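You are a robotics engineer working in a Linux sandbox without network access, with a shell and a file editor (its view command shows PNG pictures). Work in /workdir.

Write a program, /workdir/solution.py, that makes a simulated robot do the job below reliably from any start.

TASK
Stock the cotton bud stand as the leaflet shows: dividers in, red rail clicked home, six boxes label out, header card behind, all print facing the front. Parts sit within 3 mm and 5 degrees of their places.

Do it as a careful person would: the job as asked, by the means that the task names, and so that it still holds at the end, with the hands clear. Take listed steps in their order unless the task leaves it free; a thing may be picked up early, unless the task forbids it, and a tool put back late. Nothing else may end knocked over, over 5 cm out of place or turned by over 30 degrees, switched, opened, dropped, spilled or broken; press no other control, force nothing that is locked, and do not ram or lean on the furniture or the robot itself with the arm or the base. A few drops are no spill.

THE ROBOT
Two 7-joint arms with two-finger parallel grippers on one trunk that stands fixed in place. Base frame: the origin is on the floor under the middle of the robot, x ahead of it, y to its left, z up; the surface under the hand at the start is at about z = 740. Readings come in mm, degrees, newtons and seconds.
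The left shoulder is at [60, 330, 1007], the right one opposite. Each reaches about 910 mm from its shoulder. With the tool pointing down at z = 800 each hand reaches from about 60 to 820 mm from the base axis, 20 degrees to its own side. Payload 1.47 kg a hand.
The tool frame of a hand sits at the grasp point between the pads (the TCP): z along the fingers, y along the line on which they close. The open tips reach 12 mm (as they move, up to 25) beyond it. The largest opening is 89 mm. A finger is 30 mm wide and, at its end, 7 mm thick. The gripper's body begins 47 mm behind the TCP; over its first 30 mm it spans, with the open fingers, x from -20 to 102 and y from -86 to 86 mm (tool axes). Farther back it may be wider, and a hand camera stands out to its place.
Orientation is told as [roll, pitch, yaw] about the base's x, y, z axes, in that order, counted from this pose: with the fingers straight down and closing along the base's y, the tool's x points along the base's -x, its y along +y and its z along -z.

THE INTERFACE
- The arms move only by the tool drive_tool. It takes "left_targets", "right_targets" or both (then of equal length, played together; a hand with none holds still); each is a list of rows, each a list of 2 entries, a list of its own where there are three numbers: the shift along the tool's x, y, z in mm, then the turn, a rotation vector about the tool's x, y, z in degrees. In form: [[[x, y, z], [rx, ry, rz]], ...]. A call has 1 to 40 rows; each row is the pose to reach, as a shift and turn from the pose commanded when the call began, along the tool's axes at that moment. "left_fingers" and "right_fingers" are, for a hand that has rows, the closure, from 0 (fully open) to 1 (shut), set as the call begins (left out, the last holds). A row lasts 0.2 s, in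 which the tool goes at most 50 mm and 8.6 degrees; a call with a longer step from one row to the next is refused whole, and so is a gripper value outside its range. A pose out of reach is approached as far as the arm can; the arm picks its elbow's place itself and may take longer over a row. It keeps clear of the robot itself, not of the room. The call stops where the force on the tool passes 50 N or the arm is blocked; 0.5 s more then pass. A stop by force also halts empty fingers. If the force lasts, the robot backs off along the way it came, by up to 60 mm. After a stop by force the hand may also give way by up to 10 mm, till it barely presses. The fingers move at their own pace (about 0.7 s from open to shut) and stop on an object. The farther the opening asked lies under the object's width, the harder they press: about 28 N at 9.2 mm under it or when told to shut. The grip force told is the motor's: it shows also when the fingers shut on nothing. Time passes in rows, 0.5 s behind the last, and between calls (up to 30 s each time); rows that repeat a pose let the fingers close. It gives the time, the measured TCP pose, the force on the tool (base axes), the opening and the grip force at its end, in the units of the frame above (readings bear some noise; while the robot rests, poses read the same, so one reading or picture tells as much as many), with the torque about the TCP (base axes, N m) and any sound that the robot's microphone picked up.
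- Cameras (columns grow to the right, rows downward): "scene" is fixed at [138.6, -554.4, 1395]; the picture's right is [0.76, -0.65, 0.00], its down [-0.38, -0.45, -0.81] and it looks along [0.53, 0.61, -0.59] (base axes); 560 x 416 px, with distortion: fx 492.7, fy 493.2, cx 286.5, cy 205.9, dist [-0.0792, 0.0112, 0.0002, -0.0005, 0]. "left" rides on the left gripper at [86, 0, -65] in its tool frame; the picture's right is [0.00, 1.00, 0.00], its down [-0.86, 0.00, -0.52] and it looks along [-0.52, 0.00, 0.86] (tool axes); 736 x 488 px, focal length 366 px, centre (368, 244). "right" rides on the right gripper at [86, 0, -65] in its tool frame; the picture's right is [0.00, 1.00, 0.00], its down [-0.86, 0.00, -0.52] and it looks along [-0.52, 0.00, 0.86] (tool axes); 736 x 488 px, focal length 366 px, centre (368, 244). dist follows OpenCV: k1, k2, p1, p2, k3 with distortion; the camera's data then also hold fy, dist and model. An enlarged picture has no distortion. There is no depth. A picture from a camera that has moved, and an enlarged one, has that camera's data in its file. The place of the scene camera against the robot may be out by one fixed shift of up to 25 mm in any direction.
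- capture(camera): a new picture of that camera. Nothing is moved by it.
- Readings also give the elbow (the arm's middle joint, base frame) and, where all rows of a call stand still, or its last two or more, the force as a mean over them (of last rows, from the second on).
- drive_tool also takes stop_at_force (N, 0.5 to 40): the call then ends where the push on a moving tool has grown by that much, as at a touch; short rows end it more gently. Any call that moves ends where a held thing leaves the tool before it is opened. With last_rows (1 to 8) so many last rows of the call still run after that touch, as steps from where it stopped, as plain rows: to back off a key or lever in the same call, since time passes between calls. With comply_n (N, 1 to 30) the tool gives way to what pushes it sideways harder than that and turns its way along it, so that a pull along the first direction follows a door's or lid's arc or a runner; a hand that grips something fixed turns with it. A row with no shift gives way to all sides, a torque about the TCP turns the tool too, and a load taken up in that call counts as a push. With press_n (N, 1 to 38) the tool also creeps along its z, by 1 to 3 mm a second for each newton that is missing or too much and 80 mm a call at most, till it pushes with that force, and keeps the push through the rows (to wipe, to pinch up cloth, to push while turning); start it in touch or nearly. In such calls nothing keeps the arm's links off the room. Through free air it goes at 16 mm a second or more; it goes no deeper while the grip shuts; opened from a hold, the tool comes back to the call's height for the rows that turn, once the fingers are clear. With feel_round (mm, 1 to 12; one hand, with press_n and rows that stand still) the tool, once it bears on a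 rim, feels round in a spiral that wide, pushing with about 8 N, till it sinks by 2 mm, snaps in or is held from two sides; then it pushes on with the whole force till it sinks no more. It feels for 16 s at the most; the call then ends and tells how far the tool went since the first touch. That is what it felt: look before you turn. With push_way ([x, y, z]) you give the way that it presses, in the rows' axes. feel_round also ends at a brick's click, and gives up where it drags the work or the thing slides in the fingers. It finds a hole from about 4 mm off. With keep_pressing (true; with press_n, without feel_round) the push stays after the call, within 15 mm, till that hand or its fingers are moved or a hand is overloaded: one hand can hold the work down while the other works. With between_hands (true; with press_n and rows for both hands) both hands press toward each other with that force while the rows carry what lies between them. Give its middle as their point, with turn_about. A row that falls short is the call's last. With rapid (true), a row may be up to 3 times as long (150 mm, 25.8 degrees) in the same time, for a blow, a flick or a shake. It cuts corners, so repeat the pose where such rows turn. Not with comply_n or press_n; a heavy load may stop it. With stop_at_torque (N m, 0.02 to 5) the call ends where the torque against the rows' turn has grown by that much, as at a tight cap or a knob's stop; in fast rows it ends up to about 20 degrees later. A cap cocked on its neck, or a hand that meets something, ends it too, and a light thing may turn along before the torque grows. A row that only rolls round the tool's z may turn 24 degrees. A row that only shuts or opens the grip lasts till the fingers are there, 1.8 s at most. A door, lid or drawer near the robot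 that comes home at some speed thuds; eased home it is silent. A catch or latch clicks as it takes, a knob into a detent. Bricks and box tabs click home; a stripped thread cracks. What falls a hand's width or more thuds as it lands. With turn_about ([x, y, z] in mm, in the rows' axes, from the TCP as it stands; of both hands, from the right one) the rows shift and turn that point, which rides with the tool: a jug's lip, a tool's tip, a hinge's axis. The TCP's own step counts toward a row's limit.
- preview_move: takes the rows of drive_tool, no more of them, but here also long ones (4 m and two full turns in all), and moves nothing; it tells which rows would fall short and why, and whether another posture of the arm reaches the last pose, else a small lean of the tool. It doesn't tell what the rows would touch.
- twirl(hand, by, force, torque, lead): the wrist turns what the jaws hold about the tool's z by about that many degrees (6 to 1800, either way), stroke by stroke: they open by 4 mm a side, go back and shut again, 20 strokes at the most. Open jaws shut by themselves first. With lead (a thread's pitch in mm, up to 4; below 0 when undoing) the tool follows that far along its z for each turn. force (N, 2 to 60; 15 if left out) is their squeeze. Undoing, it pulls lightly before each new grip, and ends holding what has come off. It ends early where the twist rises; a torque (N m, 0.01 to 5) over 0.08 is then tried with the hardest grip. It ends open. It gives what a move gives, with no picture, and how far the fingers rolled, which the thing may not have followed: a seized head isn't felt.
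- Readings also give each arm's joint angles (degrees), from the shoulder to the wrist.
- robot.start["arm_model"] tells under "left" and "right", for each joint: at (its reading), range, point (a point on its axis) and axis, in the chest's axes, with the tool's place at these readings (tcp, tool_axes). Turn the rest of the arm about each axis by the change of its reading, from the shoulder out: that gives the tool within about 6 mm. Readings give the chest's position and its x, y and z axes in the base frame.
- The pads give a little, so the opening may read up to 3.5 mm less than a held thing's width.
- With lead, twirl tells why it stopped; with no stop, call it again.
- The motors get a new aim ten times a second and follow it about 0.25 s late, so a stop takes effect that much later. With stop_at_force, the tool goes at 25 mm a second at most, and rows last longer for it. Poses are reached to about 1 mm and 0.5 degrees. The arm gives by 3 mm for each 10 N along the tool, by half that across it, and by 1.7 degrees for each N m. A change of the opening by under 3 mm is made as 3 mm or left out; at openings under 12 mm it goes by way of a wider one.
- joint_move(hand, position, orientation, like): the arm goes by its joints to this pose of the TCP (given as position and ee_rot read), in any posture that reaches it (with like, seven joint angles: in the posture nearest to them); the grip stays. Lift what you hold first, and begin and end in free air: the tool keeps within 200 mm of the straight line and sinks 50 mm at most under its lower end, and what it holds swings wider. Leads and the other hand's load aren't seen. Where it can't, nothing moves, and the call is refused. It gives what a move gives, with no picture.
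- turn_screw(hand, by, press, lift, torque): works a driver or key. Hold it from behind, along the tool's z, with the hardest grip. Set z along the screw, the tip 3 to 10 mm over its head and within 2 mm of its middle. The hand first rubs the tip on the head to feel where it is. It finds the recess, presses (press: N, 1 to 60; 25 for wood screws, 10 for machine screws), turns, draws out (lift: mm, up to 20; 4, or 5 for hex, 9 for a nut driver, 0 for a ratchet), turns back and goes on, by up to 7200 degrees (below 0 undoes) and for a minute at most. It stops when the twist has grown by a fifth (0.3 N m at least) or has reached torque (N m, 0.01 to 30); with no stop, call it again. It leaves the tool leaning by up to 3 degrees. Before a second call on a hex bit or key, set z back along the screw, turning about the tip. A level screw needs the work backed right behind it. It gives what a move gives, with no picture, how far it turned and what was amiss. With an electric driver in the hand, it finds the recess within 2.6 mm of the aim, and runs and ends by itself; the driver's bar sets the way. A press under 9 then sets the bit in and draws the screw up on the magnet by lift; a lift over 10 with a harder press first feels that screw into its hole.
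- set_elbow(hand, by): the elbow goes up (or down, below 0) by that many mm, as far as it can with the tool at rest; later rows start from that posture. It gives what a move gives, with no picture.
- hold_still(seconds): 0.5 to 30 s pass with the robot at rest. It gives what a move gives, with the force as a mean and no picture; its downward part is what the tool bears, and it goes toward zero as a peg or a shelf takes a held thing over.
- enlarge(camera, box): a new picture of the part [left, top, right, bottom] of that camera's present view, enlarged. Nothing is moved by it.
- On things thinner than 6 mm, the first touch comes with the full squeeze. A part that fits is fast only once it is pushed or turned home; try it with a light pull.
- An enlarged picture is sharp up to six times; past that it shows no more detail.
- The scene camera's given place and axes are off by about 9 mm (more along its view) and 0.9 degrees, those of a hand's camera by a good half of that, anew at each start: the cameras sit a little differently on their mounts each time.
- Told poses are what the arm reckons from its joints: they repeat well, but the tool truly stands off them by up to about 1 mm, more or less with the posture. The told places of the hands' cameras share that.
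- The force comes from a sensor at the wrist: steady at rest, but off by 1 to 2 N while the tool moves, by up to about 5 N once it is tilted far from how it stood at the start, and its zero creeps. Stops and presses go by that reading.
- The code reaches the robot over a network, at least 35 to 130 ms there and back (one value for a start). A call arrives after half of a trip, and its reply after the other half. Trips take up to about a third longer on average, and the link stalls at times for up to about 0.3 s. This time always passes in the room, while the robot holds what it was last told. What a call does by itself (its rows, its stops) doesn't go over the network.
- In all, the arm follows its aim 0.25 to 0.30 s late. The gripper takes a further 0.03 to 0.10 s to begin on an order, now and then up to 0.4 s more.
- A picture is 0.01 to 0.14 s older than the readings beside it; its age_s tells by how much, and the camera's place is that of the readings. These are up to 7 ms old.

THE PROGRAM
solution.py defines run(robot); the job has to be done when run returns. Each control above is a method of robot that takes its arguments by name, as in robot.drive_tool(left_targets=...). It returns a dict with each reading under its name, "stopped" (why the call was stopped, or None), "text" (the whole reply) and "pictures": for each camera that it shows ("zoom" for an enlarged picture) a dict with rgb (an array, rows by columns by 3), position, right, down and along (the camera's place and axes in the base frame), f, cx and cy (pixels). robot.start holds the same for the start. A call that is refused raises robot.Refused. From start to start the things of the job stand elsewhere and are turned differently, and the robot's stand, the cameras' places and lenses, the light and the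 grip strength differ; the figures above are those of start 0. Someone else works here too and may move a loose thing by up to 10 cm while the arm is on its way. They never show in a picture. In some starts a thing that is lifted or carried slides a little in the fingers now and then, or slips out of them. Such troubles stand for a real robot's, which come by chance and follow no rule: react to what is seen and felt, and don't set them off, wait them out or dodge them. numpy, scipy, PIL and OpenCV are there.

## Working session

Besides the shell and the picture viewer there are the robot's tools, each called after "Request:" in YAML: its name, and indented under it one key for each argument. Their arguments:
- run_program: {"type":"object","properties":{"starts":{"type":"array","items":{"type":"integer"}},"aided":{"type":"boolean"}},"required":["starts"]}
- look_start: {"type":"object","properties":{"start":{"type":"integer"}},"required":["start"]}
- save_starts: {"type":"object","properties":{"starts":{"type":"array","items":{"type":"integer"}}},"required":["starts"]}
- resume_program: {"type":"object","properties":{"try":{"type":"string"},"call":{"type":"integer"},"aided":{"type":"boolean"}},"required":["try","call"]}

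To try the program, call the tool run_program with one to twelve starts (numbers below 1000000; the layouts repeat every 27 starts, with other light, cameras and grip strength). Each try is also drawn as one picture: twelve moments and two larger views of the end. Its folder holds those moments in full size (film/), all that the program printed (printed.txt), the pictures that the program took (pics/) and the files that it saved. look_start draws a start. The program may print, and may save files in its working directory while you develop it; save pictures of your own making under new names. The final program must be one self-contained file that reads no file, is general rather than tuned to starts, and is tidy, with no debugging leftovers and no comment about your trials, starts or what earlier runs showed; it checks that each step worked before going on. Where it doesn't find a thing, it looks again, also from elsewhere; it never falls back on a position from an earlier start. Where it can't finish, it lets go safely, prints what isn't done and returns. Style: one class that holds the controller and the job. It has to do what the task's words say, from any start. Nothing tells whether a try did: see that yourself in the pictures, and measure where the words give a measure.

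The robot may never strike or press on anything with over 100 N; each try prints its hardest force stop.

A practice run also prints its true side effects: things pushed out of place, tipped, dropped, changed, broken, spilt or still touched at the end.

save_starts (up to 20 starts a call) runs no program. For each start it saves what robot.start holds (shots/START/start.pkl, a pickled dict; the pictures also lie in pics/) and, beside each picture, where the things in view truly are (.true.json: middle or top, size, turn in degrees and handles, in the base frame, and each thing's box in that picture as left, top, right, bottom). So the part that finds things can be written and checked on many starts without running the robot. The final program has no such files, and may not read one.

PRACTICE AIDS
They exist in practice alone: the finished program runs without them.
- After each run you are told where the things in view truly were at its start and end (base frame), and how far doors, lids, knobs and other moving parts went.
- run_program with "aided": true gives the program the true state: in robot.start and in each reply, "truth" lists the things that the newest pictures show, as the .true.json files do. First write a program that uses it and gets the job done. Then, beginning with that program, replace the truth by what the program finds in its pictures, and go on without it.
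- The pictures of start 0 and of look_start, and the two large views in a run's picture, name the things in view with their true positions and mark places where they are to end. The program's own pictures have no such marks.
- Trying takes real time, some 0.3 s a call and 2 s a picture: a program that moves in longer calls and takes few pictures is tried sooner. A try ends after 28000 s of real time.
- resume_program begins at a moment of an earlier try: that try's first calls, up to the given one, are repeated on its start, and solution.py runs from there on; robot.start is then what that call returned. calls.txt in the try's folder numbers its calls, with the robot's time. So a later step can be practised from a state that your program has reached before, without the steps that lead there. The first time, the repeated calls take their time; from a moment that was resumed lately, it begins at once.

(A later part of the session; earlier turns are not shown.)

View /workdir/m.png

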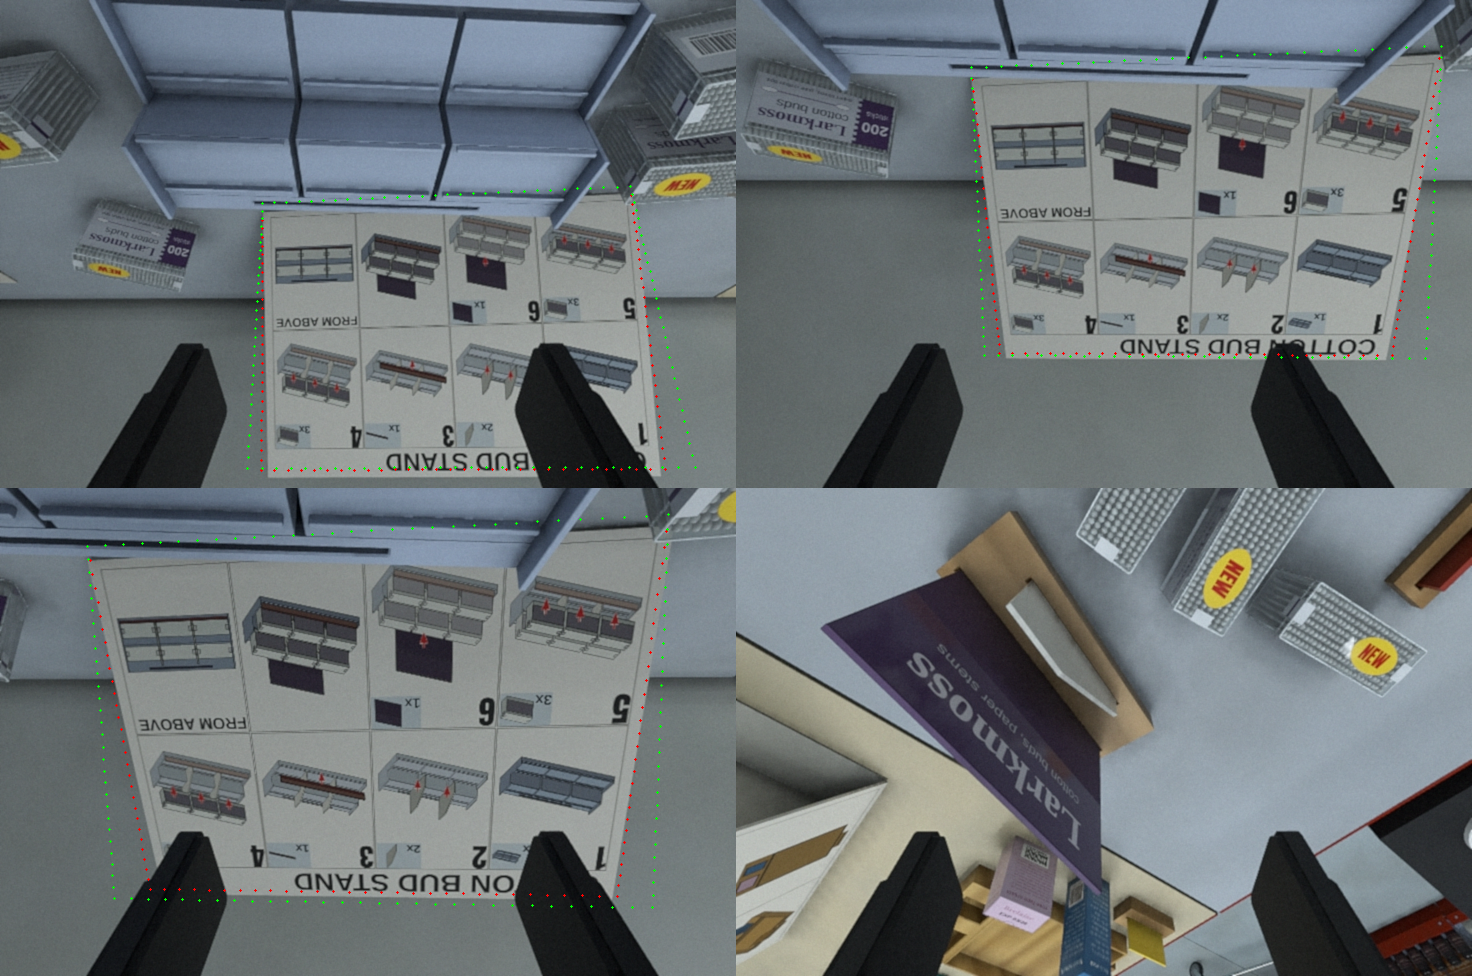

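```bash
mkdir -p /workdir/src; cd /workdir
cat > src/a_shapes.py <<'E'
"""Stocks the cotton bud stand: dividers, price rail, six boxes, header card.

Things are found by fitting models of their edges to the hand cameras' pictures; the stand serves
to calibrate those cameras. Grasps and paths are planned against a model of everything in view.
While one hand puts a part in, the other one watches it from the side.

Poses are 4 x 4 matrices in mm. A thing's own frame lies in the middle of its underside, with x
along its length, y toward its back and z up.
"""
from functools import lru_cache
from itertools import product
from types import SimpleNamespace as Record

import cv2
import numpy as np
from scipy import ndimage
from scipy.spatial import ConvexHull
from scipy.spatial.transform import Rotation

X, Y, Z = np.eye(3)
HANDS = ('left', 'right')
OTHER = {'left': 'right', 'right': 'left'}
SIDE = {'left': 1, 'right': -1}
TABLE = 740.0
TOOL_DOWN = np.diag([-1.0, 1.0, -1.0])
FULL_OPENING = 88.7
WRIST_REACH = 641.0

# Heights and ledges in the stand's frame.
LOW_FLOOR, HIGH_FLOOR, RIB = 18.0, 66.0, 6.0
DIVIDER_SEAT, RAIL_SEAT, CARD_SEAT = 6.0, 6.0, 46.0
LANE = 115.0
GROOVE_Y, CARD_Y = -70.3, 71.3

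# Ways in which the colour falls across an edge, from its inside to its outside.
GREY = np.array([1, 1, 1]) / 3
DARK = -GREY
YELLOW = np.array([0.4, 0.4, -0.8])
RED = np.array([1.0, -1.0, 0.0])
WOOD = np.array([0.9, 0.0, -0.9])
ANY = np.zeros(3)


def shift(x=0.0, y=0.0, z=0.0):
    pose = np.eye(4)
    pose[:3, 3] = x, y, z
    return pose


def turn(axis, degrees, about=(0.0, 0.0, 0.0)):
    pose = np.eye(4)
    pose[:3, :3] = cv2.Rodrigues(np.radians(degrees) * np.asarray(axis, float))[0]
    pose[:3, 3] = about - pose[:3, :3] @ about
    return pose


def frame(x_axis, y_axis, z_axis, origin):
    return np.vstack([np.column_stack([x_axis, y_axis, z_axis, origin]), [0, 0, 0, 1]])


def inv(pose):
    return np.linalg.inv(pose)


def carry(pose, points):
    return np.asarray(points) @ pose[:3, :3].T + pose[:3, 3]


def unit(vectors):
    return vectors / (np.linalg.norm(vectors, axis=-1, keepdims=True) + 1e-12)


def to_step(pose):
    """A pose as six numbers: its shift and its rotation vector in degrees."""
    return np.r_[pose[:3, 3], Rotation.from_matrix(pose[:3, :3]).as_rotvec(degrees=True)]


def from_step(step):
    return shift(*step[:3]) @ turn(step[3:], 1.0)


def gap(a, b):
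    """How far two poses lie apart, in mm and in degrees."""
    step = to_step(inv(a) @ b)
    return np.linalg.norm(step[:3]), np.linalg.norm(step[3:])


def between(a, b, mm, degrees):
    """Poses on the straight way from a to b, the last one being b."""
    step = to_step(inv(a) @ b)
    count = int(max(np.linalg.norm(step[:3]) / mm, np.linalg.norm(step[3:]) / degrees)) + 1
    return [a @ from_step(step * k / count) for k in range(1, count + 1)]


def levelled(pose):
    """The nearest pose that stands upright on the table."""
    return shift(*pose[:2, 3], TABLE) @ turn(Z, np.degrees(np.arctan2(pose[1, 0], pose[0, 0])))


def block(xs, ys, zs):
    return np.array(list(product(xs, ys, zs)), float)


def faces(corners):
    """The planes that bound the convex solid with these corners, padded to a fixed count."""
    planes = ConvexHull(corners).equations
    _, first = np.unique(planes.round(3) + 0.0, axis=0, return_index=True)
    return np.resize(planes[first], (8, 4))


def skin(corners, spacing):
    """Points spread over the surface of the convex solid with these corners."""
    points = []
    for a, b, c in corners[ConvexHull(corners).simplices]:
        n = int(max(map(np.linalg.norm, (a - b, b - c, c - a))) / spacing * 1.5) + 1
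        i, j = np.array([(i, j) for i in range(n + 1) for j in range(n + 1 - i)]).T / n
        points.append(a + np.outer(i, b - a) + np.outer(j, c - a))
    points = np.vstack(points)
    points = points[np.argsort(-np.linalg.norm(points - corners.mean(0), axis=1))]
    _, first = np.unique(np.round(points / spacing) + 0.0, axis=0, return_index=True)
    return np.vstack([corners, points[first]])


def distance(points, solids):
    """How far each point at least lies from the nearest solid; below zero inside it."""
    planes = solids.transpose(2, 1, 0).reshape(4, -1).astype(np.float32)
    heights = points.reshape(-1, 3).astype(np.float32) @ planes[:3] + planes[3]
    return heights.reshape(len(heights), 8, -1).max(1).min(1).reshape(points.shape[:-1])


def hidden(points, eye, solids):
    """Which points a solid hides from the eye."""
    start = np.einsum('spk,nk->nsp', solids[..., :3], points, optimize=True) + solids[..., 3] + 0.3
    rate = solids[..., :3] @ eye + solids[..., 3] + 0.3 - start
    crossing = -start / np.where(np.abs(rate) < 1e-9, 1e-9, rate)
    enters = np.where(rate < 0, crossing, 0).max(2)
    leaves = np.where(rate < 0, 1, crossing).min(2)
    return (np.maximum(enters, 0) < np.minimum(leaves, 1)).any(1)


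def edge(a, b, outward, colour=GREY, sides=(ANY, ANY), ridge=False):
    return Record(a=np.array(a, float), b=np.array(b, float), outward=outward, colour=colour,
                  sides=sides, ridge=ridge)


def shape(bodies, edges, spacing, **more):
    """A kind of thing: its convex bodies, and points along the edges that a picture shows."""
    owners, points = [], []
    for line in edges:
        count = max(1, round(np.linalg.norm(line.b - line.a) / spacing))
        owners += [line] * count
        points += [line.a + (line.b - line.a) * (k + 0.5) / count for k in range(count)]
    columns = {name: np.array([getattr(line, name) for line in owners])
               for name in ('outward', 'colour', 'sides', 'ridge')}
    return Record(bodies=bodies, solids=np.array([faces(body) for body in bodies]),
                  points=np.array(points), along=unit(np.array([e.b - e.a for e in owners])),
                  **columns, **more)


def plate(outline, thickness, colour, spacing, **more):
    """A shape that has this outline in x and z, given counterclockwise, all through its y."""
    ring = np.array([[x, 0, z] for x, z in outline], float)
    normals = unit(np.cross(Y, np.roll(ring, -1, 0) - ring))
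    half, edges = Y * thickness / 2, []
    for a, b, normal, before in zip(ring, np.roll(ring, -1, 0), normals, np.roll(normals, 1, 0)):
        edges.append(edge(a - half, a + half, normal + before, colour, (normal, before)))
        for s in (1, -1):
            edges.append(edge(a + s * half, b + s * half, normal + s * Y, colour, (normal, s * Y)))
    return shape([np.vstack([ring - half, ring + half])], edges, spacing, thickness=thickness, **more)


def slab(length, thickness, height, colour, spacing, **more):
    outline = [(-length / 2, 0), (length / 2, 0), (length / 2, height), (-length / 2, height)]
    return plate(outline, thickness, colour, spacing, **more)


def stand_shape():
    low, high = LOW_FLOOR, HIGH_FLOOR
    bodies = [block((-174.5, 174.5), (-80.5, 80.5), (0, low)),
              block((-174.5, 174.5), (-1.4, 80.5), (0, high))]
    edges = [edge((-169, -73.9, low), (169, -73.9, low), Y),
             edge((-169, -80.5, low), (169, -80.5, low), -Y),
             edge((-99, 69.1, high), (99, 69.1, high), Y),
             edge((-99, 73.55, high), (99, 73.55, high), -Y),
             edge((-169, 80.5, high), (169, 80.5, high), Y)]
    for s in (1, -1):
        for x, outward in ((55.0 * s, s * X), (60.05 * s, -s * X)):
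            edges += [edge((x, -65, low), (x, -22, low), outward),
                      edge((x, -1.4, low + 3), (x, -1.4, high - 3), outward),
                      edge((x, 3, high), (x, 47, high), outward),
                      edge((x, 53, high), (x, 61, high), outward)]
        edges += [edge((56.5 * s, 62.3, high), (58.5 * s, 62.3, high), -Y),
                  edge((100.5 * s, 70.5, high), (100.5 * s, 72.2, high), -s * X)]
        for front, back, top in ((-80.5, -1.4, low + 14), (-1.4, 80.5, high + 14)):
            bodies.append(block((170.7 * s, 174.5 * s), (front, back), (0, top)))
            for x, outward in ((174.5 * s, s * X), (170.7 * s, -s * X)):
                edges.append(edge((x, front + 1, top), (x, back - 2, top), outward))
    for lane in (-LANE, 0, LANE):
        edges.append(edge((lane - 53, -66.65, low), (lane + 53, -66.65, low), -Y))
        for y, top in ((-18.75, low + RIB), (-0.15, high + RIB), (49.9, high + RIB)):
            for s in (1, -1):
                edges.append(edge((lane - 45, y + 1.3 * s, top), (lane + 45, y + 1.3 * s, top), s * Y))
    for y, top in ((-18.75, low + RIB), (-0.15, high + RIB), (49.9, high + RIB)):
        bodies.append(block((-170, 170), (y - 1.2, y + 1.2), (0, top)))
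    return shape(bodies, edges, 6)


def box_shape():
    """A box is known by its lid: the bright rim, the two tabs and the sticker on the right half."""
    top, edges = 76.0, []
    for s in (1, -1):
        edges += [edge((-50, 21 * s, top), (50, 21 * s, top), s * Y, ridge=True),
                  edge((45 * s, -6, top), (45 * s, 6, top), -s * X)]
        for t in (1, -1):
            edges += [edge((53 * s, 9 * t, top), (53 * s, 19 * t, top), s * X, ridge=True),
                      edge((46 * s, 7 * t, top), (51 * s, 7 * t, top), t * Y)]
    angles = np.linspace(0, 2 * np.pi, 41)
    oval = np.column_stack([20 + 20.05 * np.cos(angles), 13.05 * np.sin(angles), 0 * angles + top])
    edges += [edge(a, b, unit(np.cross(b - a, Z)), YELLOW) for a, b in zip(oval, oval[1:])]
    return shape([block((-53.5, 53.5), (-21.5, 21.5), (0, top))], edges, 3, thickness=43.0)


def leaflet_shape():
    corners = np.array([(-210, -96.5, 0), (210, -96.5, 0), (210, 38, 265), (-210, 38, 265)], float)
    edges = [edge(a, b, unit(a + b - 2 * corners.mean(0)))
             for a, b in zip(corners, np.roll(corners, -1, 0))]
    return shape([np.vstack([corners, corners[:2] * (1, -1, 1)])], edges, 12)


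SHAPES = {
    'stand': stand_shape(),
    'box': box_shape(),
    'leaflet': leaflet_shape(),
    'divider': plate([(-63.5, 0), (63.5, 0), (63.5, 105), (10, 105), (-63.5, 50)], 4, ANY, 4),
    'rail': slab(338, 6, 32, RED, 6),
    'card': slab(200, 4, 190, DARK, 7),
    'divider rest': slab(150, 50, 30, WOOD, 6),
    'rail rest': slab(360, 40, 14, WOOD, 10),
    'card rest': slab(220, 75, 30, WOOD, 8),
}


def fingertip(opening):
    """How far the tips reach beyond the TCP."""
    return np.sqrt(55.0 ** 2 - (opening / 2 - 8.5) ** 2) - 30


@lru_cache(None)
def gripper(opening):
    """The hand's solids and the points of its skin in the tool frame, fingers first."""
    pad, tip = opening / 2, fingertip(opening)
    swing = np.arcsin((pad - 8.5) / 55) + np.radians(26.5)
    knuckle = 35 + 56 * np.sin(swing), 56 * np.cos(swing) - 91
    fingers = []
    for half, profile in (
            (15, [(pad, tip), (pad + 7, tip), (pad + 7, tip - 10), (pad, tip - 10)]),
            (15, [(pad, tip - 10), (pad + 14, tip - 10), (pad + 14, tip - 42), (pad, tip - 42)]),
            (15, [(pad, tip - 42), (pad + 14, tip - 42), (pad + 33, tip - 57), (pad + 33, tip - 66),
                  (pad, tip - 66)]),
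            (7, [(pad + 33, tip - 57), knuckle, (50, -95), (pad, tip - 66)])):
        for s in (1, -1):
            fingers.append(np.array([(x, y * s, z) for x in (-half, half) for y, z in profile]))
    body = [np.vstack([block((-22, 22), (-52, 52), [-47]), block((-38, 38), (-52, 52), (-95, -160))]),
            np.vstack([block((70, 110), (-15, 15), (-58, -102)), block([35], (-15, 15), (-112, -138))]),
            block((-58, -35), (-25, 25), (-82, -122)),
            block((-42, 42), (-42, 42), (-160, -280))]
    return Record(solids=np.array([faces(part) for part in fingers + body]),
                  skin=np.vstack([skin(part, 8) for part in fingers] + [skin(part, 16) for part in body]))


@lru_cache(None)
def part_skin(kind):
    return skin(SHAPES[kind].bodies[0], 10)


@lru_cache(None)
def grasps(kind):
    """Ways to pinch a part by its faces: the tool's pose in the part's frame, and a cost."""
    model = SHAPES[kind]
    middle = part_skin(kind).mean(0) * (1, 0, 1)
    size = np.ptp(model.bodies[0], axis=0).max()
    pad = block(np.arange(-13.5, 14, 3), [0], np.arange(-37.5, -2, 2))
    found = []
    for tilt in (0, 8, 15, 22, 30, 40, 50, 60, 65, 70, 75, 80, 90):
        for s in (1, -1)[:1 + (tilt > 0)]:
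            axes = turn(Y, -s * tilt) @ frame(*TOOL_DOWN, middle * 0)
            for across in np.arange(-12, 13) * size / 24:
                ray = middle + across * axes[:3, 0] + np.outer(np.arange(-220, 220, 0.5), axes[:3, 2])
                inside = ray[distance(ray, model.solids) <= 0]
                for entry, depth in product(inside[:1], (10, 12, 15, 20, 26)):
                    tips = shift(*entry) @ axes @ shift(z=depth)
                    touched = carry(tips, pad)
                    touched = touched[distance(touched, model.solids) <= 0]
                    if len(touched) < 22:
                        continue
                    lever = abs(touched[:, 0].mean() - middle[0]) / np.sqrt(touched.var(0).sum())
                    cost = tilt / 20 + lever / 4 + 45 / len(touched)
                    for spin in (0, 180):
                        tool = tips @ shift(z=-fingertip(model.thickness)) @ turn(Z, spin)
                        found.append(Record(tool=tool, depth=depth, cost=cost))
    return found
E
cat > t.py <<'E'
import time
t=time.time();exec(open('src/a_shapes.py').read());print(time.time()-t)
for k,v in SHAPES.items(): print(k,len(v.points),v.solids.shape)
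for w in (4,44,88): t=time.time();g=gripper(w);print(w,len(g.skin),time.time()-t)
for k in('box','divider','rail','card'): t=time.time();print(k,len(grasps(k)),len(part_skin(k)),time.time()-t)
v=SHAPES['divider'];print(v.outward[:3],v.points[:3])
print(min(grasps('box'),key=lambda g:g.cost))
E
python t.py
```

```text
0.5240478515625
stand 754 (9, 8, 4)
box 134 (1, 8, 4)
leaflet 120 (1, 8, 4)
divider 217 (1, 8, 4)
rail 248 (1, 8, 4)
card 228 (1, 8, 4)
divider rest 152 (1, 8, 4)
rail rest 164 (1, 8, 4)
card rest 164 (1, 8, 4)
4 1207 0.012529850006103516
44 1157 0.01186823844909668
88 1125 0.013051271438598633
box 5874 314 0.282731294631958
divider 5848 139 0.2844967842102051
rail 3894 148 0.22064208984375
card 6164 428 0.30612945556640625
[[-1.  0. -1.]
 [ 0.  1. -1.]
 [ 0.  1. -1.]] [[-63.5        0.         0.      ]
 [-61.515625   2.         0.      ]
 [-57.546875   2.         0.      ]]
namespace(tool=array([[-1.00000000e+00,  0.00000000e+00,  0.00000000e+00,
        -2.26287495e-17],
       [ 0.00000000e+00,  1.00000000e+00,  0.00000000e+00,
         0.00000000e+00],
       [ 0.00000000e+00,  0.00000000e+00, -1.00000000e+00,
         7.32209017e+01],
       [ 0.00000000e+00,  0.00000000e+00,  0.00000000e+00,
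         1.00000000e+00]]), depth=26, cost=np.float64(0.375))
```

```bash
cd /workdir; python - <<'E'
import pickle
for n in ('a1','z00','z13'):
    v=pickle.load(open(f'runs/005_start0/{n}.pkl','rb'));p=v.get('pic',v);print({k:x for k,x in p.items() if k!='rgb'},p['rgb'].shape)
E
grep -n "enlarge\|zoom" runs/005_start0/solution.py | tail -3; grep -n "enlarge" runs/005_start0/calls.txt | head -3; tail -5 runs/010_start4/calls.txt | cut -c1-200
```

```text
{'position': array([554.1, 199.2, 944.6]), 'right': array([ 0.0024,  1.    , -0.002 ]), 'down': array([0.2431, 0.0013, 0.97  ]), 'along': array([ 0.97  , -0.0027, -0.2431]), 'f': 366.3, 'cx': 368.0, 'cy': 244.0, 'age_s': 0.031} (488, 736, 3)
{'position': array([554.4, 199.8, 944.8]), 'right': array([ 0.0015,  1.    , -0.0019]), 'down': array([0.2414, 0.0014, 0.9704]), 'along': array([ 0.9704, -0.0019, -0.2414]), 'f': 1348.1, 'cx': -213.4, 'cy': 34.2, 'age_s': 0.025} (488, 736, 3)
{'position': array([554.2, 199.5, 944.5]), 'right': array([ 0.0021,  1.    , -0.0019]), 'down': array([0.241 , 0.0013, 0.9705]), 'along': array([ 0.9705, -0.0025, -0.241 ]), 'f': 1348.1, 'cx': 912.6, 'cy': 457.4, 'age_s': 0.031} (488, 736, 3)
40:            r=robot.enlarge(camera='left',box=[int(u-100),int(v-66),int(u+100),int(v+66)]); b.save(f'z{j}{i}',r,'zoom')
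4:4 5.2 s enlarge
5:5 5.4 s enlarge
6:6 5.6 s enlarge
96 111.4 s drive_tool
97 111.5 s capture
98 112.7 s drive_tool
99 113.7 s drive_tool
100 115.8 s drive_tool
```

```bash
cd /workdir; cat > src/b_motion.py <<'E'


class Stocker:
    """Drives both arms, keeps a model of the table, and does the job."""

    def __init__(self, robot):
        self.robot = robot
        self.state = robot.start
        chest = frame(*np.array(self.state['chest axes']), self.state['chest position'])
        self.arms, self.mount = {}, {}
        for hand in HANDS:
            model, picture = self.state['arm_model'][hand], self.state['pictures'][hand]
            self.arms[hand] = Record(
                at=np.radians(model['at']), limits=np.radians(model['range']) + np.radians([7, -7]),
                points=carry(chest, model['point']), axes=unit(model['axis'] @ chest[:3, :3].T),
                tool=chest @ frame(*np.array(model['tool_axes']), model['tcp']))
            camera = frame(picture['right'], picture['down'], picture['along'], picture['position'])
            self.mount[hand] = inv(self.tool(hand)) @ from_step(to_step(camera))
        self.white = {}
        self.things = {}
        self.fences = [block((280, 1200), (-1200, 1200), (TABLE, TABLE + 210)),
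                       block((800, 1200), (-1200, 1200), (TABLE, TABLE + 280))]
        self.held = None

    # ---- The robot ----

    def tool(self, hand):
        turned = Rotation.from_euler('xyz', self.state[hand + '_ee_rot'], degrees=True).as_matrix()
        return frame(*(turned @ TOOL_DOWN).T, self.state[hand + '_position'])

    def joints(self, hand):
        return np.radians(self.state[hand + '_joint angles'])

    def opening(self, hand):
        return int(np.clip(round(self.state[hand + '_grip_width']), 0, 88))

    def force(self, hand):
        return np.array(self.state[hand + '_wrist_force'])

    def call(self, control, **arguments):
        """Uses a control that gives readings, and notices when the held part is gone."""
        try:
            self.state = getattr(self.robot, control)(**arguments)
        except self.robot.Refused as refusal:
            raise RuntimeError(f'{control} was refused: {refusal}') from None
        if self.held:
            name, width = self.held.name, self.state[self.held.hand + '_grip_width']
            if ('left the tool' in (self.state['stopped'] or '')
                    or width < SHAPES[self.things[name].kind].thickness * 0.6):
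                self.held = None
                self.things[name].lost = True
                raise RuntimeError(f'the {name} slipped out of the fingers')
            self.things[name].pose = self.tool(self.held.hand) @ self.held.grip

    def settle(self, seconds=0.5):
        self.call('hold_still', seconds=seconds)

    def drive(self, hand, goal, pace=25.0, touch=None, opening=None, **more):
        """Goes straight to a pose, at pace mm a row; tells whether it got there unstopped."""
        if touch:
            more['stop_at_force'] = touch
        if opening is not None:
            more[hand + '_fingers'] = float(np.clip(1 - opening / FULL_OPENING, 0, 1))
        way = between(self.tool(hand), goal, pace, min(pace / 2, 7.0))
        for first in range(0, len(way), 40):
            here = inv(self.tool(hand))
            rows = [to_step(here @ pose).reshape(2, 3).tolist() for pose in way[first:first + 40]]
            self.call('drive_tool', **{hand + '_targets': rows}, **more)
            if self.state['stopped']:
                return False
        return True

    def move(self, hand, goal, pace=25.0, touch=None, opening=None):
        """Goes straight to a pose through free air."""
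        arrived = self.drive(hand, goal, pace, touch, opening)
        mm, degrees = gap(self.tool(hand), goal)
        if not arrived or mm > 5 or degrees > 2.5:
            raise RuntimeError(f'the {hand} hand did not get through: {self.state["stopped"]}')

    def fingers(self, hand, opening):
        self.call('drive_tool', **{hand + '_targets': [[[0, 0, 0], [0, 0, 0]]] * 3,
                                   hand + '_fingers': float(np.clip(1 - opening / FULL_OPENING, 0, 1))})

    # ---- Kinematics ----

    def forward(self, hand, joints):
        """The tool's pose, and a point on and the direction of each joint's axis."""
        arm, pose, points, axes = self.arms[hand], np.eye(4), [], []
        for point, axis, angle in zip(arm.points, arm.axes, np.degrees(joints - arm.at)):
            points.append(carry(pose, point))
            axes.append(pose[:3, :3] @ axis)
            pose = pose @ turn(axis, angle, point)
        return pose @ arm.tool, np.array(points), np.array(axes)

    def solve(self, hand, goal, joints, ease=0):
        """Joint angles for a pose, or None; the first ease steps also raise the elbow."""
        for step in range(ease + 20):
            tool, points, axes = self.forward(hand, joints)
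            twist = cv2.Rodrigues(goal[:3, :3] @ tool[:3, :3].T)[0].ravel()
            error = np.r_[(goal[:3, 3] - tool[:3, 3]) / 300, twist]
            if step >= ease and np.linalg.norm(error) < 5e-4:
                return joints
            jacobian = np.vstack([np.cross(axes, tool[:3, 3] - points).T / 300, axes.T])
            pull = -joints * Z[[0, 0, 2, 0, 0, 0, 0]] * (step < ease)
            change = pull + jacobian.T @ np.linalg.solve(
                jacobian @ jacobian.T + 2e-4 * np.eye(6), error - jacobian @ pull)
            change *= min(1, 0.5 / (np.abs(change).max() + 1e-9))
            joints = np.clip(joints + change, *self.arms[hand].limits.T)
        return None

    def postures(self, hand, goal):
        """Joint angles that reach a pose, the most natural ones first."""
        arm = self.arms[hand]
        wrist = carry(goal, (0, 0, -247)) - arm.points[0]
        for forearm in np.radians([0, 80, -80, 150, -150]):
            seed = np.array([np.arctan2(wrist[1], wrist[0]) * arm.axes[0, 2], 0.2, 0, 1.6, forearm,
                             1.0 if abs(forearm) < 2 else -0.5, 0])
            spin = inv(self.forward(hand, seed)[0]) @ goal
            seed[6] = np.arctan2(spin[0, 1] - spin[1, 0], spin[0, 0] + spin[1, 1])
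            joints = self.solve(hand, goal, seed, ease=10)
            if joints is not None and abs(joints[2]) < 1.2:
                yield joints

    def stretch(self, hand, tools):
        """The least distance from shoulder to wrist that these poses ask for."""
        tools = np.asarray(tools)
        flange = tools[..., :3, 3] - 247 * tools[..., :3, 2] - self.arms[hand].points[0]
        along = (flange * tools[..., :3, 2]).sum(-1)
        return np.hypot(along, np.sqrt(np.abs((flange ** 2).sum(-1) - along ** 2)) - 76)

    # ---- Room to move ----

    def solids(self, names):
        return [SHAPES[self.things[name].kind].solids @ inv(self.things[name].pose) for name in names]

    def obstacles(self, hand, *but):
        """All that a hand must keep clear of, but for the named things and what it holds."""
        but += (self.held.name,) if self.held and self.held.hand == hand else ()
        other = OTHER[hand]
        joints = self.forward(other, self.joints(other))[1]
        along = unit(joints[4] - joints[3])
        across = unit(np.cross(along, X + Y / 3 + Z / 7))
        forearm = carry(frame(along, across, np.cross(along, across), joints[3]),
                        block((-55, 405), (-55, 55), (-55, 55)))
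        fixed = [block((290, 1500), (-1500, 1500), (0, TABLE)), forearm] + self.fences
        return np.vstack(self.solids(name for name in self.things if name not in but)
                         + [gripper(self.opening(other)).solids @ inv(self.tool(other)),
                            [faces(corners) for corners in fixed]])

    @staticmethod
    def clearance(points, tools, solids):
        """The least distance from the solids of points that ride with the tool through these poses."""
        placed = np.array([carry(tool, points) for tool in tools]).reshape(-1, 3)
        low, high = placed.min(0), placed.max(0)
        normals = solids[..., :3]
        apart = (normals @ (low + high) - np.abs(normals) @ (high - low)) / 2 + solids[..., 3]
        near = solids[apart.max(1) < 50]
        return min(distance(placed, near).min(), 50) if len(near) else 50

    def arm_clear(self, hand, joints, solids):
        points = self.forward(hand, joints)[1]
        return distance(np.linspace(points[3], points[4], 8), solids).min() > 62

    def follow(self, hand, joints, tools, solids):
        """The joint angles at the end of straight moves through these poses, or None."""
        for a, b in zip(tools, tools[1:]):
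            for pose in between(a, b, 70, 12):
                joints = self.solve(hand, pose, joints)
                if joints is None or not self.arm_clear(hand, joints, solids):
                    return None
        return joints

    def posture_for(self, hand, tools, solids):
        """Joint angles at the first pose from which the arm gets through the others, or None."""
        for joints in self.postures(hand, tools[0]):
            if self.arm_clear(hand, joints, solids) and self.follow(hand, joints, tools, solids) is not None:
                return joints
        return None

    def outline(self, hand, opening=None):
        """The skin of a hand and of what it holds, in the tool frame."""
        points = gripper(self.opening(hand) if opening is None else opening).skin
        if self.held and self.held.hand == hand:
            return np.vstack([points, carry(self.held.grip, part_skin(self.things[self.held.name].kind))])
        return points

    def routes(self, hand, goal, posture):
        """Ways to a pose: straight out into free air, across by the joints, and straight in."""
        points, solids = self.outline(hand), self.obstacles(hand)
        ends = (self.tool(hand), self.joints(hand)), (goal, posture)

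        @lru_cache(None)
        def gate(end, up, back):
            pose, joints = ends[end]
            toward = unit((self.arms[hand].points[0] - pose[:3, 3]) * (1, 1, 0))
            via = shift(*(up * Z + back * toward)) @ pose
            if up + back and self.stretch(hand, via) > WRIST_REACH:
                return None
            if self.clearance(points, [via], solids) < 24:
                return None
            least = min(self.clearance(points, [pose], solids) - 1.5, 8)
            if self.clearance(points, between(pose, via, 10, 5), solids) < least:
                return None
            joints = self.follow(hand, joints, [pose, via], solids)
            return None if joints is None else (via, joints)

        offsets = list(product((0, 30, 60, 100, 150, 210), (0, 30, 70, 140, 220)))
        for out, into in sorted(product(offsets, offsets), key=lambda pair: np.sum(np.square(pair))):
            if gate(0, *out) and gate(1, *into):
                (start, first), (end, last) = gate(0, *out), gate(1, *into)
                steps = np.linspace(first, last, int(np.abs(last - first).max() / 0.06) + 2)
                for joints in steps[np.argsort(np.arange(len(steps)) % 6, kind='stable')]:
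                    tool = self.forward(hand, joints)[0]
                    if self.clearance(points, [tool], solids) < 20 or not self.arm_clear(hand, joints, solids):
                        break
                else:
                    yield start, first, end, last

    def travel(self, hand, goal, posture):
        """Takes a hand and its load to a pose, by way of its home where there is no direct route."""
        route = next(self.routes(hand, goal, posture), None)
        if route is None:
            self.pass_along(hand, next(self.routes(hand, *self.home(hand)), None))
            route = next(self.routes(hand, goal, posture), None)
        self.pass_along(hand, route)
        if gap(route[2], goal)[0] > 1:
            self.move(hand, goal, pace=15)

    def pass_along(self, hand, route):
        if route is None:
            raise RuntimeError(f'the {hand} hand has no free route')
        start, first, end, last = route
        if gap(self.tool(hand), start)[0] > 1:
            self.move(hand, start, pace=15)
        legs = np.linspace(first, last, int(np.abs(last - first)[:6].max() / 1.0) + 2)[1:]
        for pose, joints in zip([self.forward(hand, leg)[0] for leg in legs[:-1]] + [end], legs):
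            angles = Rotation.from_matrix(pose[:3, :3] @ TOOL_DOWN).as_euler('xyz', degrees=True)
            self.call('joint_move', hand=hand, position=pose[:3, 3].tolist(),
                      orientation=angles.tolist(), like=np.degrees(joints).tolist())
            if self.state['stopped']:
                raise RuntimeError(f'the {hand} arm was stopped: {self.state["stopped"]}')

    def home(self, hand):
        pose = shift(400, 330 * SIDE[hand], TABLE + 420) @ turn(Z, 180) @ frame(*TOOL_DOWN, 0 * X)
        return pose, next(self.postures(hand, pose))

    def aim(self, hand, target, eye, spin=0):
        """Brings a hand's camera near to eye, looking at target, its wrist spun by about so much."""
        solids, points, options = self.obstacles(hand), self.outline(hand), []
        toward = unit((self.arms[hand].points[0] - target) * (1, 1, 0))
        for nearer, higher, extra in product((0, 50, 100, 160, 230), (0, 50, 110, 180), (0, 20, -20, 45, -45, 80, -80)):
            place = eye + nearer * toward + higher * Z
            along = unit(target - place)
            right = unit(np.cross(along, Z - toward))
            camera = frame(right, np.cross(along, right), along, place) @ turn(Z, spin + extra)
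            options.append((nearer + higher + abs(extra) * 1.5, camera @ turn(X, -5) @ inv(self.mount[hand])))
        for _, pose in sorted(options, key=lambda option: option[0]):
            if self.stretch(hand, pose) < WRIST_REACH - 10 and self.clearance(points, [pose], solids) > 35:
                posture = self.posture_for(hand, [pose], solids)
                if posture is not None:
                    return self.travel(hand, pose, posture)
        raise RuntimeError(f'the {hand} camera has no place to look from')
E
cat > src/c_vision.py <<'E'

    # ---- Pictures ----

    def picture(self, hand, focus=None):
        """A view from a hand at rest, enlarged around the focus points if there are any."""
        tool = self.tool(hand)
        if focus is None:
            shot = self.robot.capture(camera=hand)['pictures'][hand]
        else:
            lens = self.robot.start['pictures'][hand]
            plain = Record(camera=tool @ self.mount[hand], f=lens['f'], centre=(lens['cx'], lens['cy']))
            pixels, size = self.project(plain, focus)[0], np.array(lens['rgb'].shape[1::-1])
            half = size / 2 * np.clip((np.ptp(pixels, axis=0) / size).max() * 1.1, 0.2, 1)
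            middle = np.clip((pixels.min(0) + pixels.max(0)) / 2, half, size - half)
            box = np.r_[middle - half, middle + half].round().astype(int).tolist()
            shot = self.robot.enlarge(camera=hand, box=box)['pictures']['zoom']
        white = self.white.setdefault(hand, np.median(shot['rgb'].reshape(-1, 3), axis=0) + 1)
        other = OTHER[hand]
        hands = [gripper(self.opening(hand)).solids[:9] @ inv(tool),
                 gripper(self.opening(other)).solids @ inv(self.tool(other))]
        return Record(hand=hand, tool=tool, camera=tool @ self.mount[hand], f=shot['f'],
                      centre=np.array([shot['cx'], shot['cy']]) - 0.5,
                      image=(shot['rgb'] / white).astype(np.float32),
                      hands=np.vstack(hands) - (0, 0, 0, 2.0), maps={})

    def look(self, hand, target, eye, spin=0):
        self.aim(hand, np.asarray(target, float), np.asarray(eye, float), spin)
        self.settle()
        return self.picture(hand)

    @staticmethod
    def project(view, points):
        """The pixels of points, and their depths."""
        seen = (points - view.camera[:3, 3]) @ view.camera[:3, :3]
        depth = np.maximum(seen[..., 2], 1)
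        return seen[..., :2] / depth[..., None] * view.f + view.centre, depth

    @staticmethod
    def framed(view, pixels, border=4):
        return ((pixels > border) & (pixels < np.array(view.image.shape[1::-1]) - border - 1)).all(-1)

    def sight(self, thing, view, solids, stride=1):
        """The edge points of a thing that no solid hides, and how each should look in the view."""
        model, eye = SHAPES[thing.kind], view.camera[:3, 3]
        chosen = np.arange(0, len(model.points), stride)
        rays = carry(inv(thing.pose), eye) - model.points[chosen]
        sides = model.sides[chosen]
        crease = ((sides * rays[:, None]).sum(2) > 0).all(1)
        fall = (sides[:, 0, 2] - sides[:, 1, 2]).round(1)
        outward = np.where(crease[:, None], (sides[:, 1] - sides[:, 0]) * np.sign(fall)[:, None],
                           model.outward[chosen])
        colour = np.where(crease[:, None], GREY, model.colour[chosen])
        points = carry(thing.pose, model.points[chosen])
        pixels, depth = self.project(view, points)
        along = self.project(view, points + 0.1 * model.along[chosen] @ thing.pose[:3, :3].T)[0] - pixels
        across = self.project(view, points + 0.1 * outward @ thing.pose[:3, :3].T)[0] - pixels
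        normal = unit(along[:, ::-1] * (-1, 1))
        normal *= np.where((normal * across).sum(1) < 0, -1, 1)[:, None]
        keep = (depth > 20) & ~(crease & (fall == 0))
        keep &= np.linalg.norm(along, axis=1) > 0.015 * view.f / depth
        keep[keep] = ~hidden(points[keep], eye, solids)
        return Record(local=model.points[chosen][keep], points=points[keep], pixels=pixels[keep],
                      normal=normal[keep], colour=colour[keep], ridge=model.ridge[chosen][keep])

    def match(self, view, seen, reach):
        """Looks for each edge point within reach pixels across its edge: offsets and strengths."""
        steps = np.arange(-reach - 3, reach + 3.1, 0.5)
        across = seen.pixels[:, None] + seen.normal[:, None] * steps[:, None]
        along = seen.normal[:, None, ::-1] * (-1, 1)
        profile = np.mean([cv2.remap(view.image, (across + k * along).astype(np.float32), None,
                                     cv2.INTER_CUBIC, borderMode=cv2.BORDER_REPLICATE)
                           for k in (-1.5, 0, 1.5)], axis=0)
        slope = -2 * ndimage.gaussian_filter1d(profile, 1.4, axis=1, order=1, mode='nearest')
        bend = -5 * ndimage.gaussian_filter1d(profile, 1.8, axis=1, order=2, mode='nearest')
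        signed = (np.where(seen.ridge[:, None, None], bend, slope) * seen.colour[:, None]).sum(2)
        response = np.where(seen.colour.any(1)[:, None], signed, np.sqrt((slope ** 2).mean(2)))
        response /= 0.3 + 0.7 * profile.mean((1, 2))[:, None]
        before, here, after = response[:, 4:-6], response[:, 5:-5], response[:, 6:-4]
        steps = steps[5:-5]
        peaks = np.where((here >= before) & (here > after) & (here > 0), here, 0)
        best = np.argmax(np.sqrt(peaks) * np.exp(-0.5 * (steps / reach) ** 2), axis=1)
        a, b, c, strength = (v[np.arange(len(best)), best] for v in (before, here, after, peaks))
        offset = steps[best] + np.clip(0.25 * (a - c) / np.minimum(a - 2 * b + c, -1e-6), -0.5, 0.5)
        return offset, strength

    def fit(self, things, views, reaches=(5, 3, 2, 2), loose=None, calibrate=False):
        """Moves things, and a little the cameras, till the things' edges lie on those in the views.

        Each thing comes with its slack: the spread of six small steps about its pivot. Loose is
        the same for each camera. With calibrate, one more step is common to all cameras. Each
        thing's score is then the share of its visible edge points that were found.
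        """
        loose = [(0.3, 0.06)] * len(views) if loose is None else loose
        spread = np.concatenate([thing.slack for thing in things] + [np.repeat(s, 3) for s in loose]
                                + [np.repeat((8, 1) if calibrate else (1e-4, 1e-4), 3)])
        steps = np.zeros((len(things) + len(views) + 1, 6))
        origins, cameras = [thing.pose @ shift(*thing.pivot) for thing in things], [v.camera for v in views]
        views = [Record(**vars(view)) for view in views]
        others = self.solids(name for name, known in self.things.items()
                             if not known.lost and all(name != thing.name for thing in things))
        for reach in reaches:
            solids = np.vstack(others + [SHAPES[t.kind].solids @ inv(t.pose) for t in things])
            pairs = []
            for (i, thing), (j, view) in product(enumerate(things), enumerate(views)):
                seen = self.sight(thing, view, np.vstack([solids, view.hands]))
                inside = self.framed(view, seen.pixels)
                if inside.any():
                    seen = Record(**{key: value[inside] for key, value in vars(seen).items()})
                    offset, strength = self.match(view, seen, reach)
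                    pairs.append(Record(i=i, j=j, seen=seen, strength=strength,
                                        goal=seen.pixels + seen.normal * offset[:, None]))
            for _ in range(3):
                normal, right = np.diag(spread ** -2.0), -steps.ravel() / spread ** 2
                for pair in pairs:
                    thing, view = things[pair.i], views[pair.j]
                    point = carry(inv(view.camera) @ thing.pose, pair.seen.local)
                    flat, n = point[:, :2] / point[:, 2:], pair.seen.normal
                    pair.miss = ((pair.goal - view.centre - flat * view.f) * n).sum(1)
                    pull = np.column_stack([n, -(flat * n).sum(1)]) * view.f / point[:, 2:]
                    own = pull @ view.camera[:3, :3].T @ thing.pose[:3, :3]
                    rows = np.zeros((len(n), len(steps), 6))
                    rows[:, pair.i] = np.c_[own, np.radians(np.cross(pair.seen.local - thing.pivot, own))]
                    rows[:, -1] = rows[:, len(things) + pair.j] = -np.c_[pull, np.radians(np.cross(point, pull))]
                    rows = rows.reshape(len(n), -1)
                    weight = np.clip(pair.strength / 0.08 - 0.2, 0, 1) / (1 + (pair.miss * 4 / reach) ** 2)
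                    normal += rows.T @ (rows * weight[:, None])
                    right += rows.T @ (pair.miss * weight)
                steps += np.linalg.solve(normal, right).reshape(-1, 6)
                for thing, origin, step in zip(things, origins, steps):
                    thing.pose = origin @ from_step(step) @ shift(*-thing.pivot)
                for view, camera, step in zip(views, cameras, steps[len(things):]):
                    view.camera = camera @ from_step(steps[-1]) @ from_step(step)
        for i, thing in enumerate(things):
            found = [(p.strength > 0.02) & (np.abs(p.miss) < 1) for p in pairs if p.i == i]
            thing.count = sum(map(len, found))
            thing.score = sum(map(np.sum, found)) / (thing.count + 5)
        return from_step(steps[-1])

    @staticmethod
    def edge_maps(view, colour, blur):
        """For twelve directions, how near each pixel lies to an edge of that colour and direction."""
        key = tuple(colour), blur
        if key not in view.maps:
            smooth = cv2.GaussianBlur(view.image, (0, 0), 0.8)
            light = 0.3 + 0.7 * cv2.blur(smooth.mean(2), (7, 7))
            channel = smooth @ (colour if np.any(colour) else GREY).astype(np.float32)
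            du, dv = (cv2.Sobel(channel, -1, *order) / -8 / light for order in ((1, 0), (0, 1)))
            maps = []
            for angle in np.radians(np.arange(12) * 30):
                c, s = float(np.cos(angle)), float(np.sin(angle))
                facing = du * c + dv * s
                strength = (facing if np.any(colour) else np.abs(facing)) - np.abs(du * s - dv * c)
                strength = np.clip(strength / 0.05 - 0.1, 0, 1)
                strength = cv2.dilate(strength, np.ones((2 * (blur // 2) + 1,) * 2, np.uint8))
                strength = cv2.GaussianBlur(strength, (0, 0), blur * 0.5)
                maps.append(strength - 0.7 * cv2.blur(strength, (8 * blur + 9,) * 2))
            view.maps[key] = np.array(maps)
        return view.maps[key]

    def scan(self, things, views, plane, places, angles, step, solids=()):
        """Tries things as one group at many places and angles in a plane.

        Gives, for the best angles at the best places, a score and the move that brings them there.
        """
        found, middle = [], places.mean(0)
        offsets = (places - middle) @ plane[:3, :2].T
        for angle in angles:
            move = plane @ shift(*middle) @ turn(Z, angle) @ inv(plane)
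            moved = [Record(kind=thing.kind, pose=move @ thing.pose) for thing in things]
            blocking = np.vstack([SHAPES[t.kind].solids @ inv(t.pose) for t in moved] + list(solids))
            total, inside, count = np.zeros(len(places)), np.zeros(len(places)), 0
            for thing, view in product(moved, views):
                stride = len(SHAPES[thing.kind].points) // 110 + 1
                seen = self.sight(thing, view, np.vstack([blocking, view.hands[:8 * len(solids)]]), stride)
                range_to = np.linalg.norm(carry(plane, (*middle, 0)) - view.camera[:3, 3])
                blur = min((1, 2, 3, 5, 8), key=lambda b: abs(b - 0.7 * step * view.f / range_to))
                pixels = self.project(view, seen.points + offsets[:, None])[0]
                framed = self.framed(view, pixels)
                u, v = np.moveaxis((pixels * framed[..., None] + 0.5).astype(int), -1, 0)
                way = np.round(np.degrees(np.arctan2(*seen.normal.T[::-1])) / 30).astype(int) % 12
                for colour in np.unique(seen.colour, axis=0):
                    own = (seen.colour == colour).all(1)
                    values = self.edge_maps(view, colour, blur)[way[own], v[:, own], u[:, own]]
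                    total += (values * framed[:, own]).sum(1)
                inside += framed.sum(1)
                count += len(way)
            scores = total / np.maximum(inside, 0.5 * count + 1)
            best = np.argmax(scores)
            found.append((scores[best], plane @ shift(*places[best]) @ turn(Z, angle) @ inv(plane)))
        scores = np.array([score for score, _ in found])
        peaks = scores == ndimage.maximum_filter1d(scores, 5, mode='nearest')
        return sorted((hit for hit, peak in zip(found, peaks) if peak), key=lambda hit: -hit[0])[:3]
E
cat > build.py <<'E'
import sys,glob
src=''.join(open(f).read() for f in sorted(glob.glob('src/[a-z]_*.py')))
open('core.py','w').write(src)
open('solution.py','w').write(src+''.join('\n\n'+open(f).read() for f in sys.argv[1:]))
E
cat > dev/rec.py <<'E'
import pickle, time, traceback
np.set_printoptions(precision=2, suppress=True, linewidth=200)
class Rec:
    """records every call and reply for offline replay"""
    def __init__(s, robot):
        s.robot = robot; s.Refused = robot.Refused; s.start = robot.start; s.n = 0; s.truth = robot.start.get('truth')
        s.f = open('calls.pkl', 'wb'); pickle.dump(robot.start, s.f); s.log = open('log.txt', 'w')
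    def __getattr__(s, name):
        def call(**kw):
            s.n += 1
            try:
                r = getattr(s.robot, name)(**kw)
            except s.Refused as e:
                pickle.dump((name, kw, str(e)), s.f); s.f.flush(); s.say('REFUSED', name, e); raise
            pickle.dump((name, kw, r), s.f); s.f.flush()
            if r.get('truth'): s.truth = r['truth']
            h = kw.get('hand') or kw.get('camera') or ('left' if 'left_targets' in kw else 'right' if 'right_targets' in kw else None)
            if name in ('capture', 'enlarge') or not h: s.say(' ', name, h or '')
            else:
                extra = [l for l in r['text'].split('\n') if 'sound' in l.lower() or 'click' in l.lower() or 'thud' in l.lower() or 'short' in l.lower()]
                s.say(' ', name, h, 't', r['time_s'], r[h + '_position'], r[h + '_ee_rot'], 'q', [round(a) for a in r[h + '_joint angles']], 'F', r[h + '_wrist_force'], 'w', r[h + '_grip_width'], r[h + '_grip_force'], (r['stopped'] or '')[:70], extra or '')
            return r
        return call
    def say(s, *a):
        print(s.n, *a, file=s.log, flush=True)
E
cat > dev/collect.py <<'E'
def run(robot):
    r = Rec(robot); s = Stocker(r); views = []
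    try:
        for hand in HANDS:
            k = SIDE[hand]
            views.append(s.look(hand, (640, 450 * k, TABLE), (560, 400 * k, TABLE + 500), 0))
            views.append(s.look(hand, (650, 190 * k, TABLE), (500, 250 * k, TABLE + 500), 0))
        t = [t for t in r.truth if t['name'] == 'cotton bud stand'][0]
        c = np.array(t['centre'], float)
        s.fences = [block((280, 1200), (-1200, 1200), (TABLE, TABLE + 140)), block((800, 1200), (-1200, 1200), (TABLE, TABLE + 280)),
                    block((400, 1200), (350, 1200), (TABLE, TABLE + 210))]
        for hand in HANDS:
            k = SIDE[hand]
            for spin, eye in ((-110, (-110, 60, 260)), (-35, (-40, -20, 290)), (35, (-160, 120, 230)), (110, (-80, 20, 270))):
                views.append(s.look(hand, c, c + np.array(eye) * (1, k, 1), spin))
            views.append(s.look(hand, c, c + (-260, 300 * k, 290), 0))
    except Exception: traceback.print_exc()
    pickle.dump(([dict(vars(v), image=(v.image * s.white[v.hand]).round().astype('u1')) for v in views], s.white, s.mount), open('views.pkl', 'wb'))
E
python build.py dev/rec.py dev/collect.py; cat > t.py <<'E'
import time,pickle
from core import *
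np.set_printoptions(precision=2,suppress=True,linewidth=200)
class Fake:
    Refused=ValueError
    def __init__(s,n): s.start=pickle.load(open(f'shots/{n}/start.pkl','rb'))
    def joint_move(s,hand,position,orientation,like):
        print('jm',hand,np.array(position),np.array(orientation),np.array(like).round());s.st=dict(s.st);s.st[hand+'_position']=position;s.st[hand+'_ee_rot']=orientation;s.st[hand+'_joint angles']=like;return s.st
for n in (0,1):
    f=Fake(n);f.st=f.start;s=Stocker(f)
    def mv(hand,goal,**k): print('move',goal[:3,3])
    s.move=mv
    for hand in HANDS:
        k=SIDE[hand];t=time.time()
        s.aim(hand,np.array((640,450*k,TABLE)),np.array((560,400*k,TABLE+500)))
        s.aim(hand,np.array((650,190*k,TABLE)),np.array((500,250*k,TABLE+500)),60);print(time.time()-t,s.home(hand)[1])
E
python t.py
```

```text
jm left [ 487.22  284.45 1092.85] [-19.75   3.29  97.33] [ 35. -28. -22. 127. -16.  60. -63.]
jm left [ 528.91  397.47 1137.54] [  -3.89   36.25 -167.47] [ -5. -26.  -0. 129. -12.  42.  15.]
jm left [ 515.97  285.29 1140.15] [-17.62  35.71  95.75] [ -10.  -19.    0.  119.   39.   67. -100.]
0.09127545356750488 [-0.   -0.41 -0.    1.89  0.    1.67 -0.  ]
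jm right [ 527.39 -396.6  1136.92] [  4.    36.23 167.45] [ -5. -27.   0. 129. -12.  42.  15.]
jm right [ 493.14 -202.84 1142.89] [-19.36  31.85 125.6 ] [ 24. -25.   3. 124. -30.  58.  87.]
0.06504511833190918 [-0.   -0.41 -0.    1.89  0.    1.67  0.  ]
jm left [ 528.65  396.77 1136.93] [  -3.88   36.26 -167.4 ] [ -5. -26.  -0. 129. -12.  42.  15.]
jm left [ 515.39  285.57 1139.43] [-17.61  35.74  95.81] [ -10.  -19.    0.  119.   39.   67. -100.]
0.06411552429199219 [ 0.   -0.41  0.    1.89  0.    1.67  0.  ]
jm right [ 528.74 -396.71 1137.4 ] [  3.97  36.29 167.49] [ -5. -26.   0. 129. -12.  42.  15.]
jm right [ 494.18 -203.72 1143.37] [-19.41  31.91 125.6 ] [ 24. -25.   3. 124. -30.  58.  87.]
0.06404590606689453 [-0.   -0.41 -0.    1.89 -0.    1.67 -0.  ]
```

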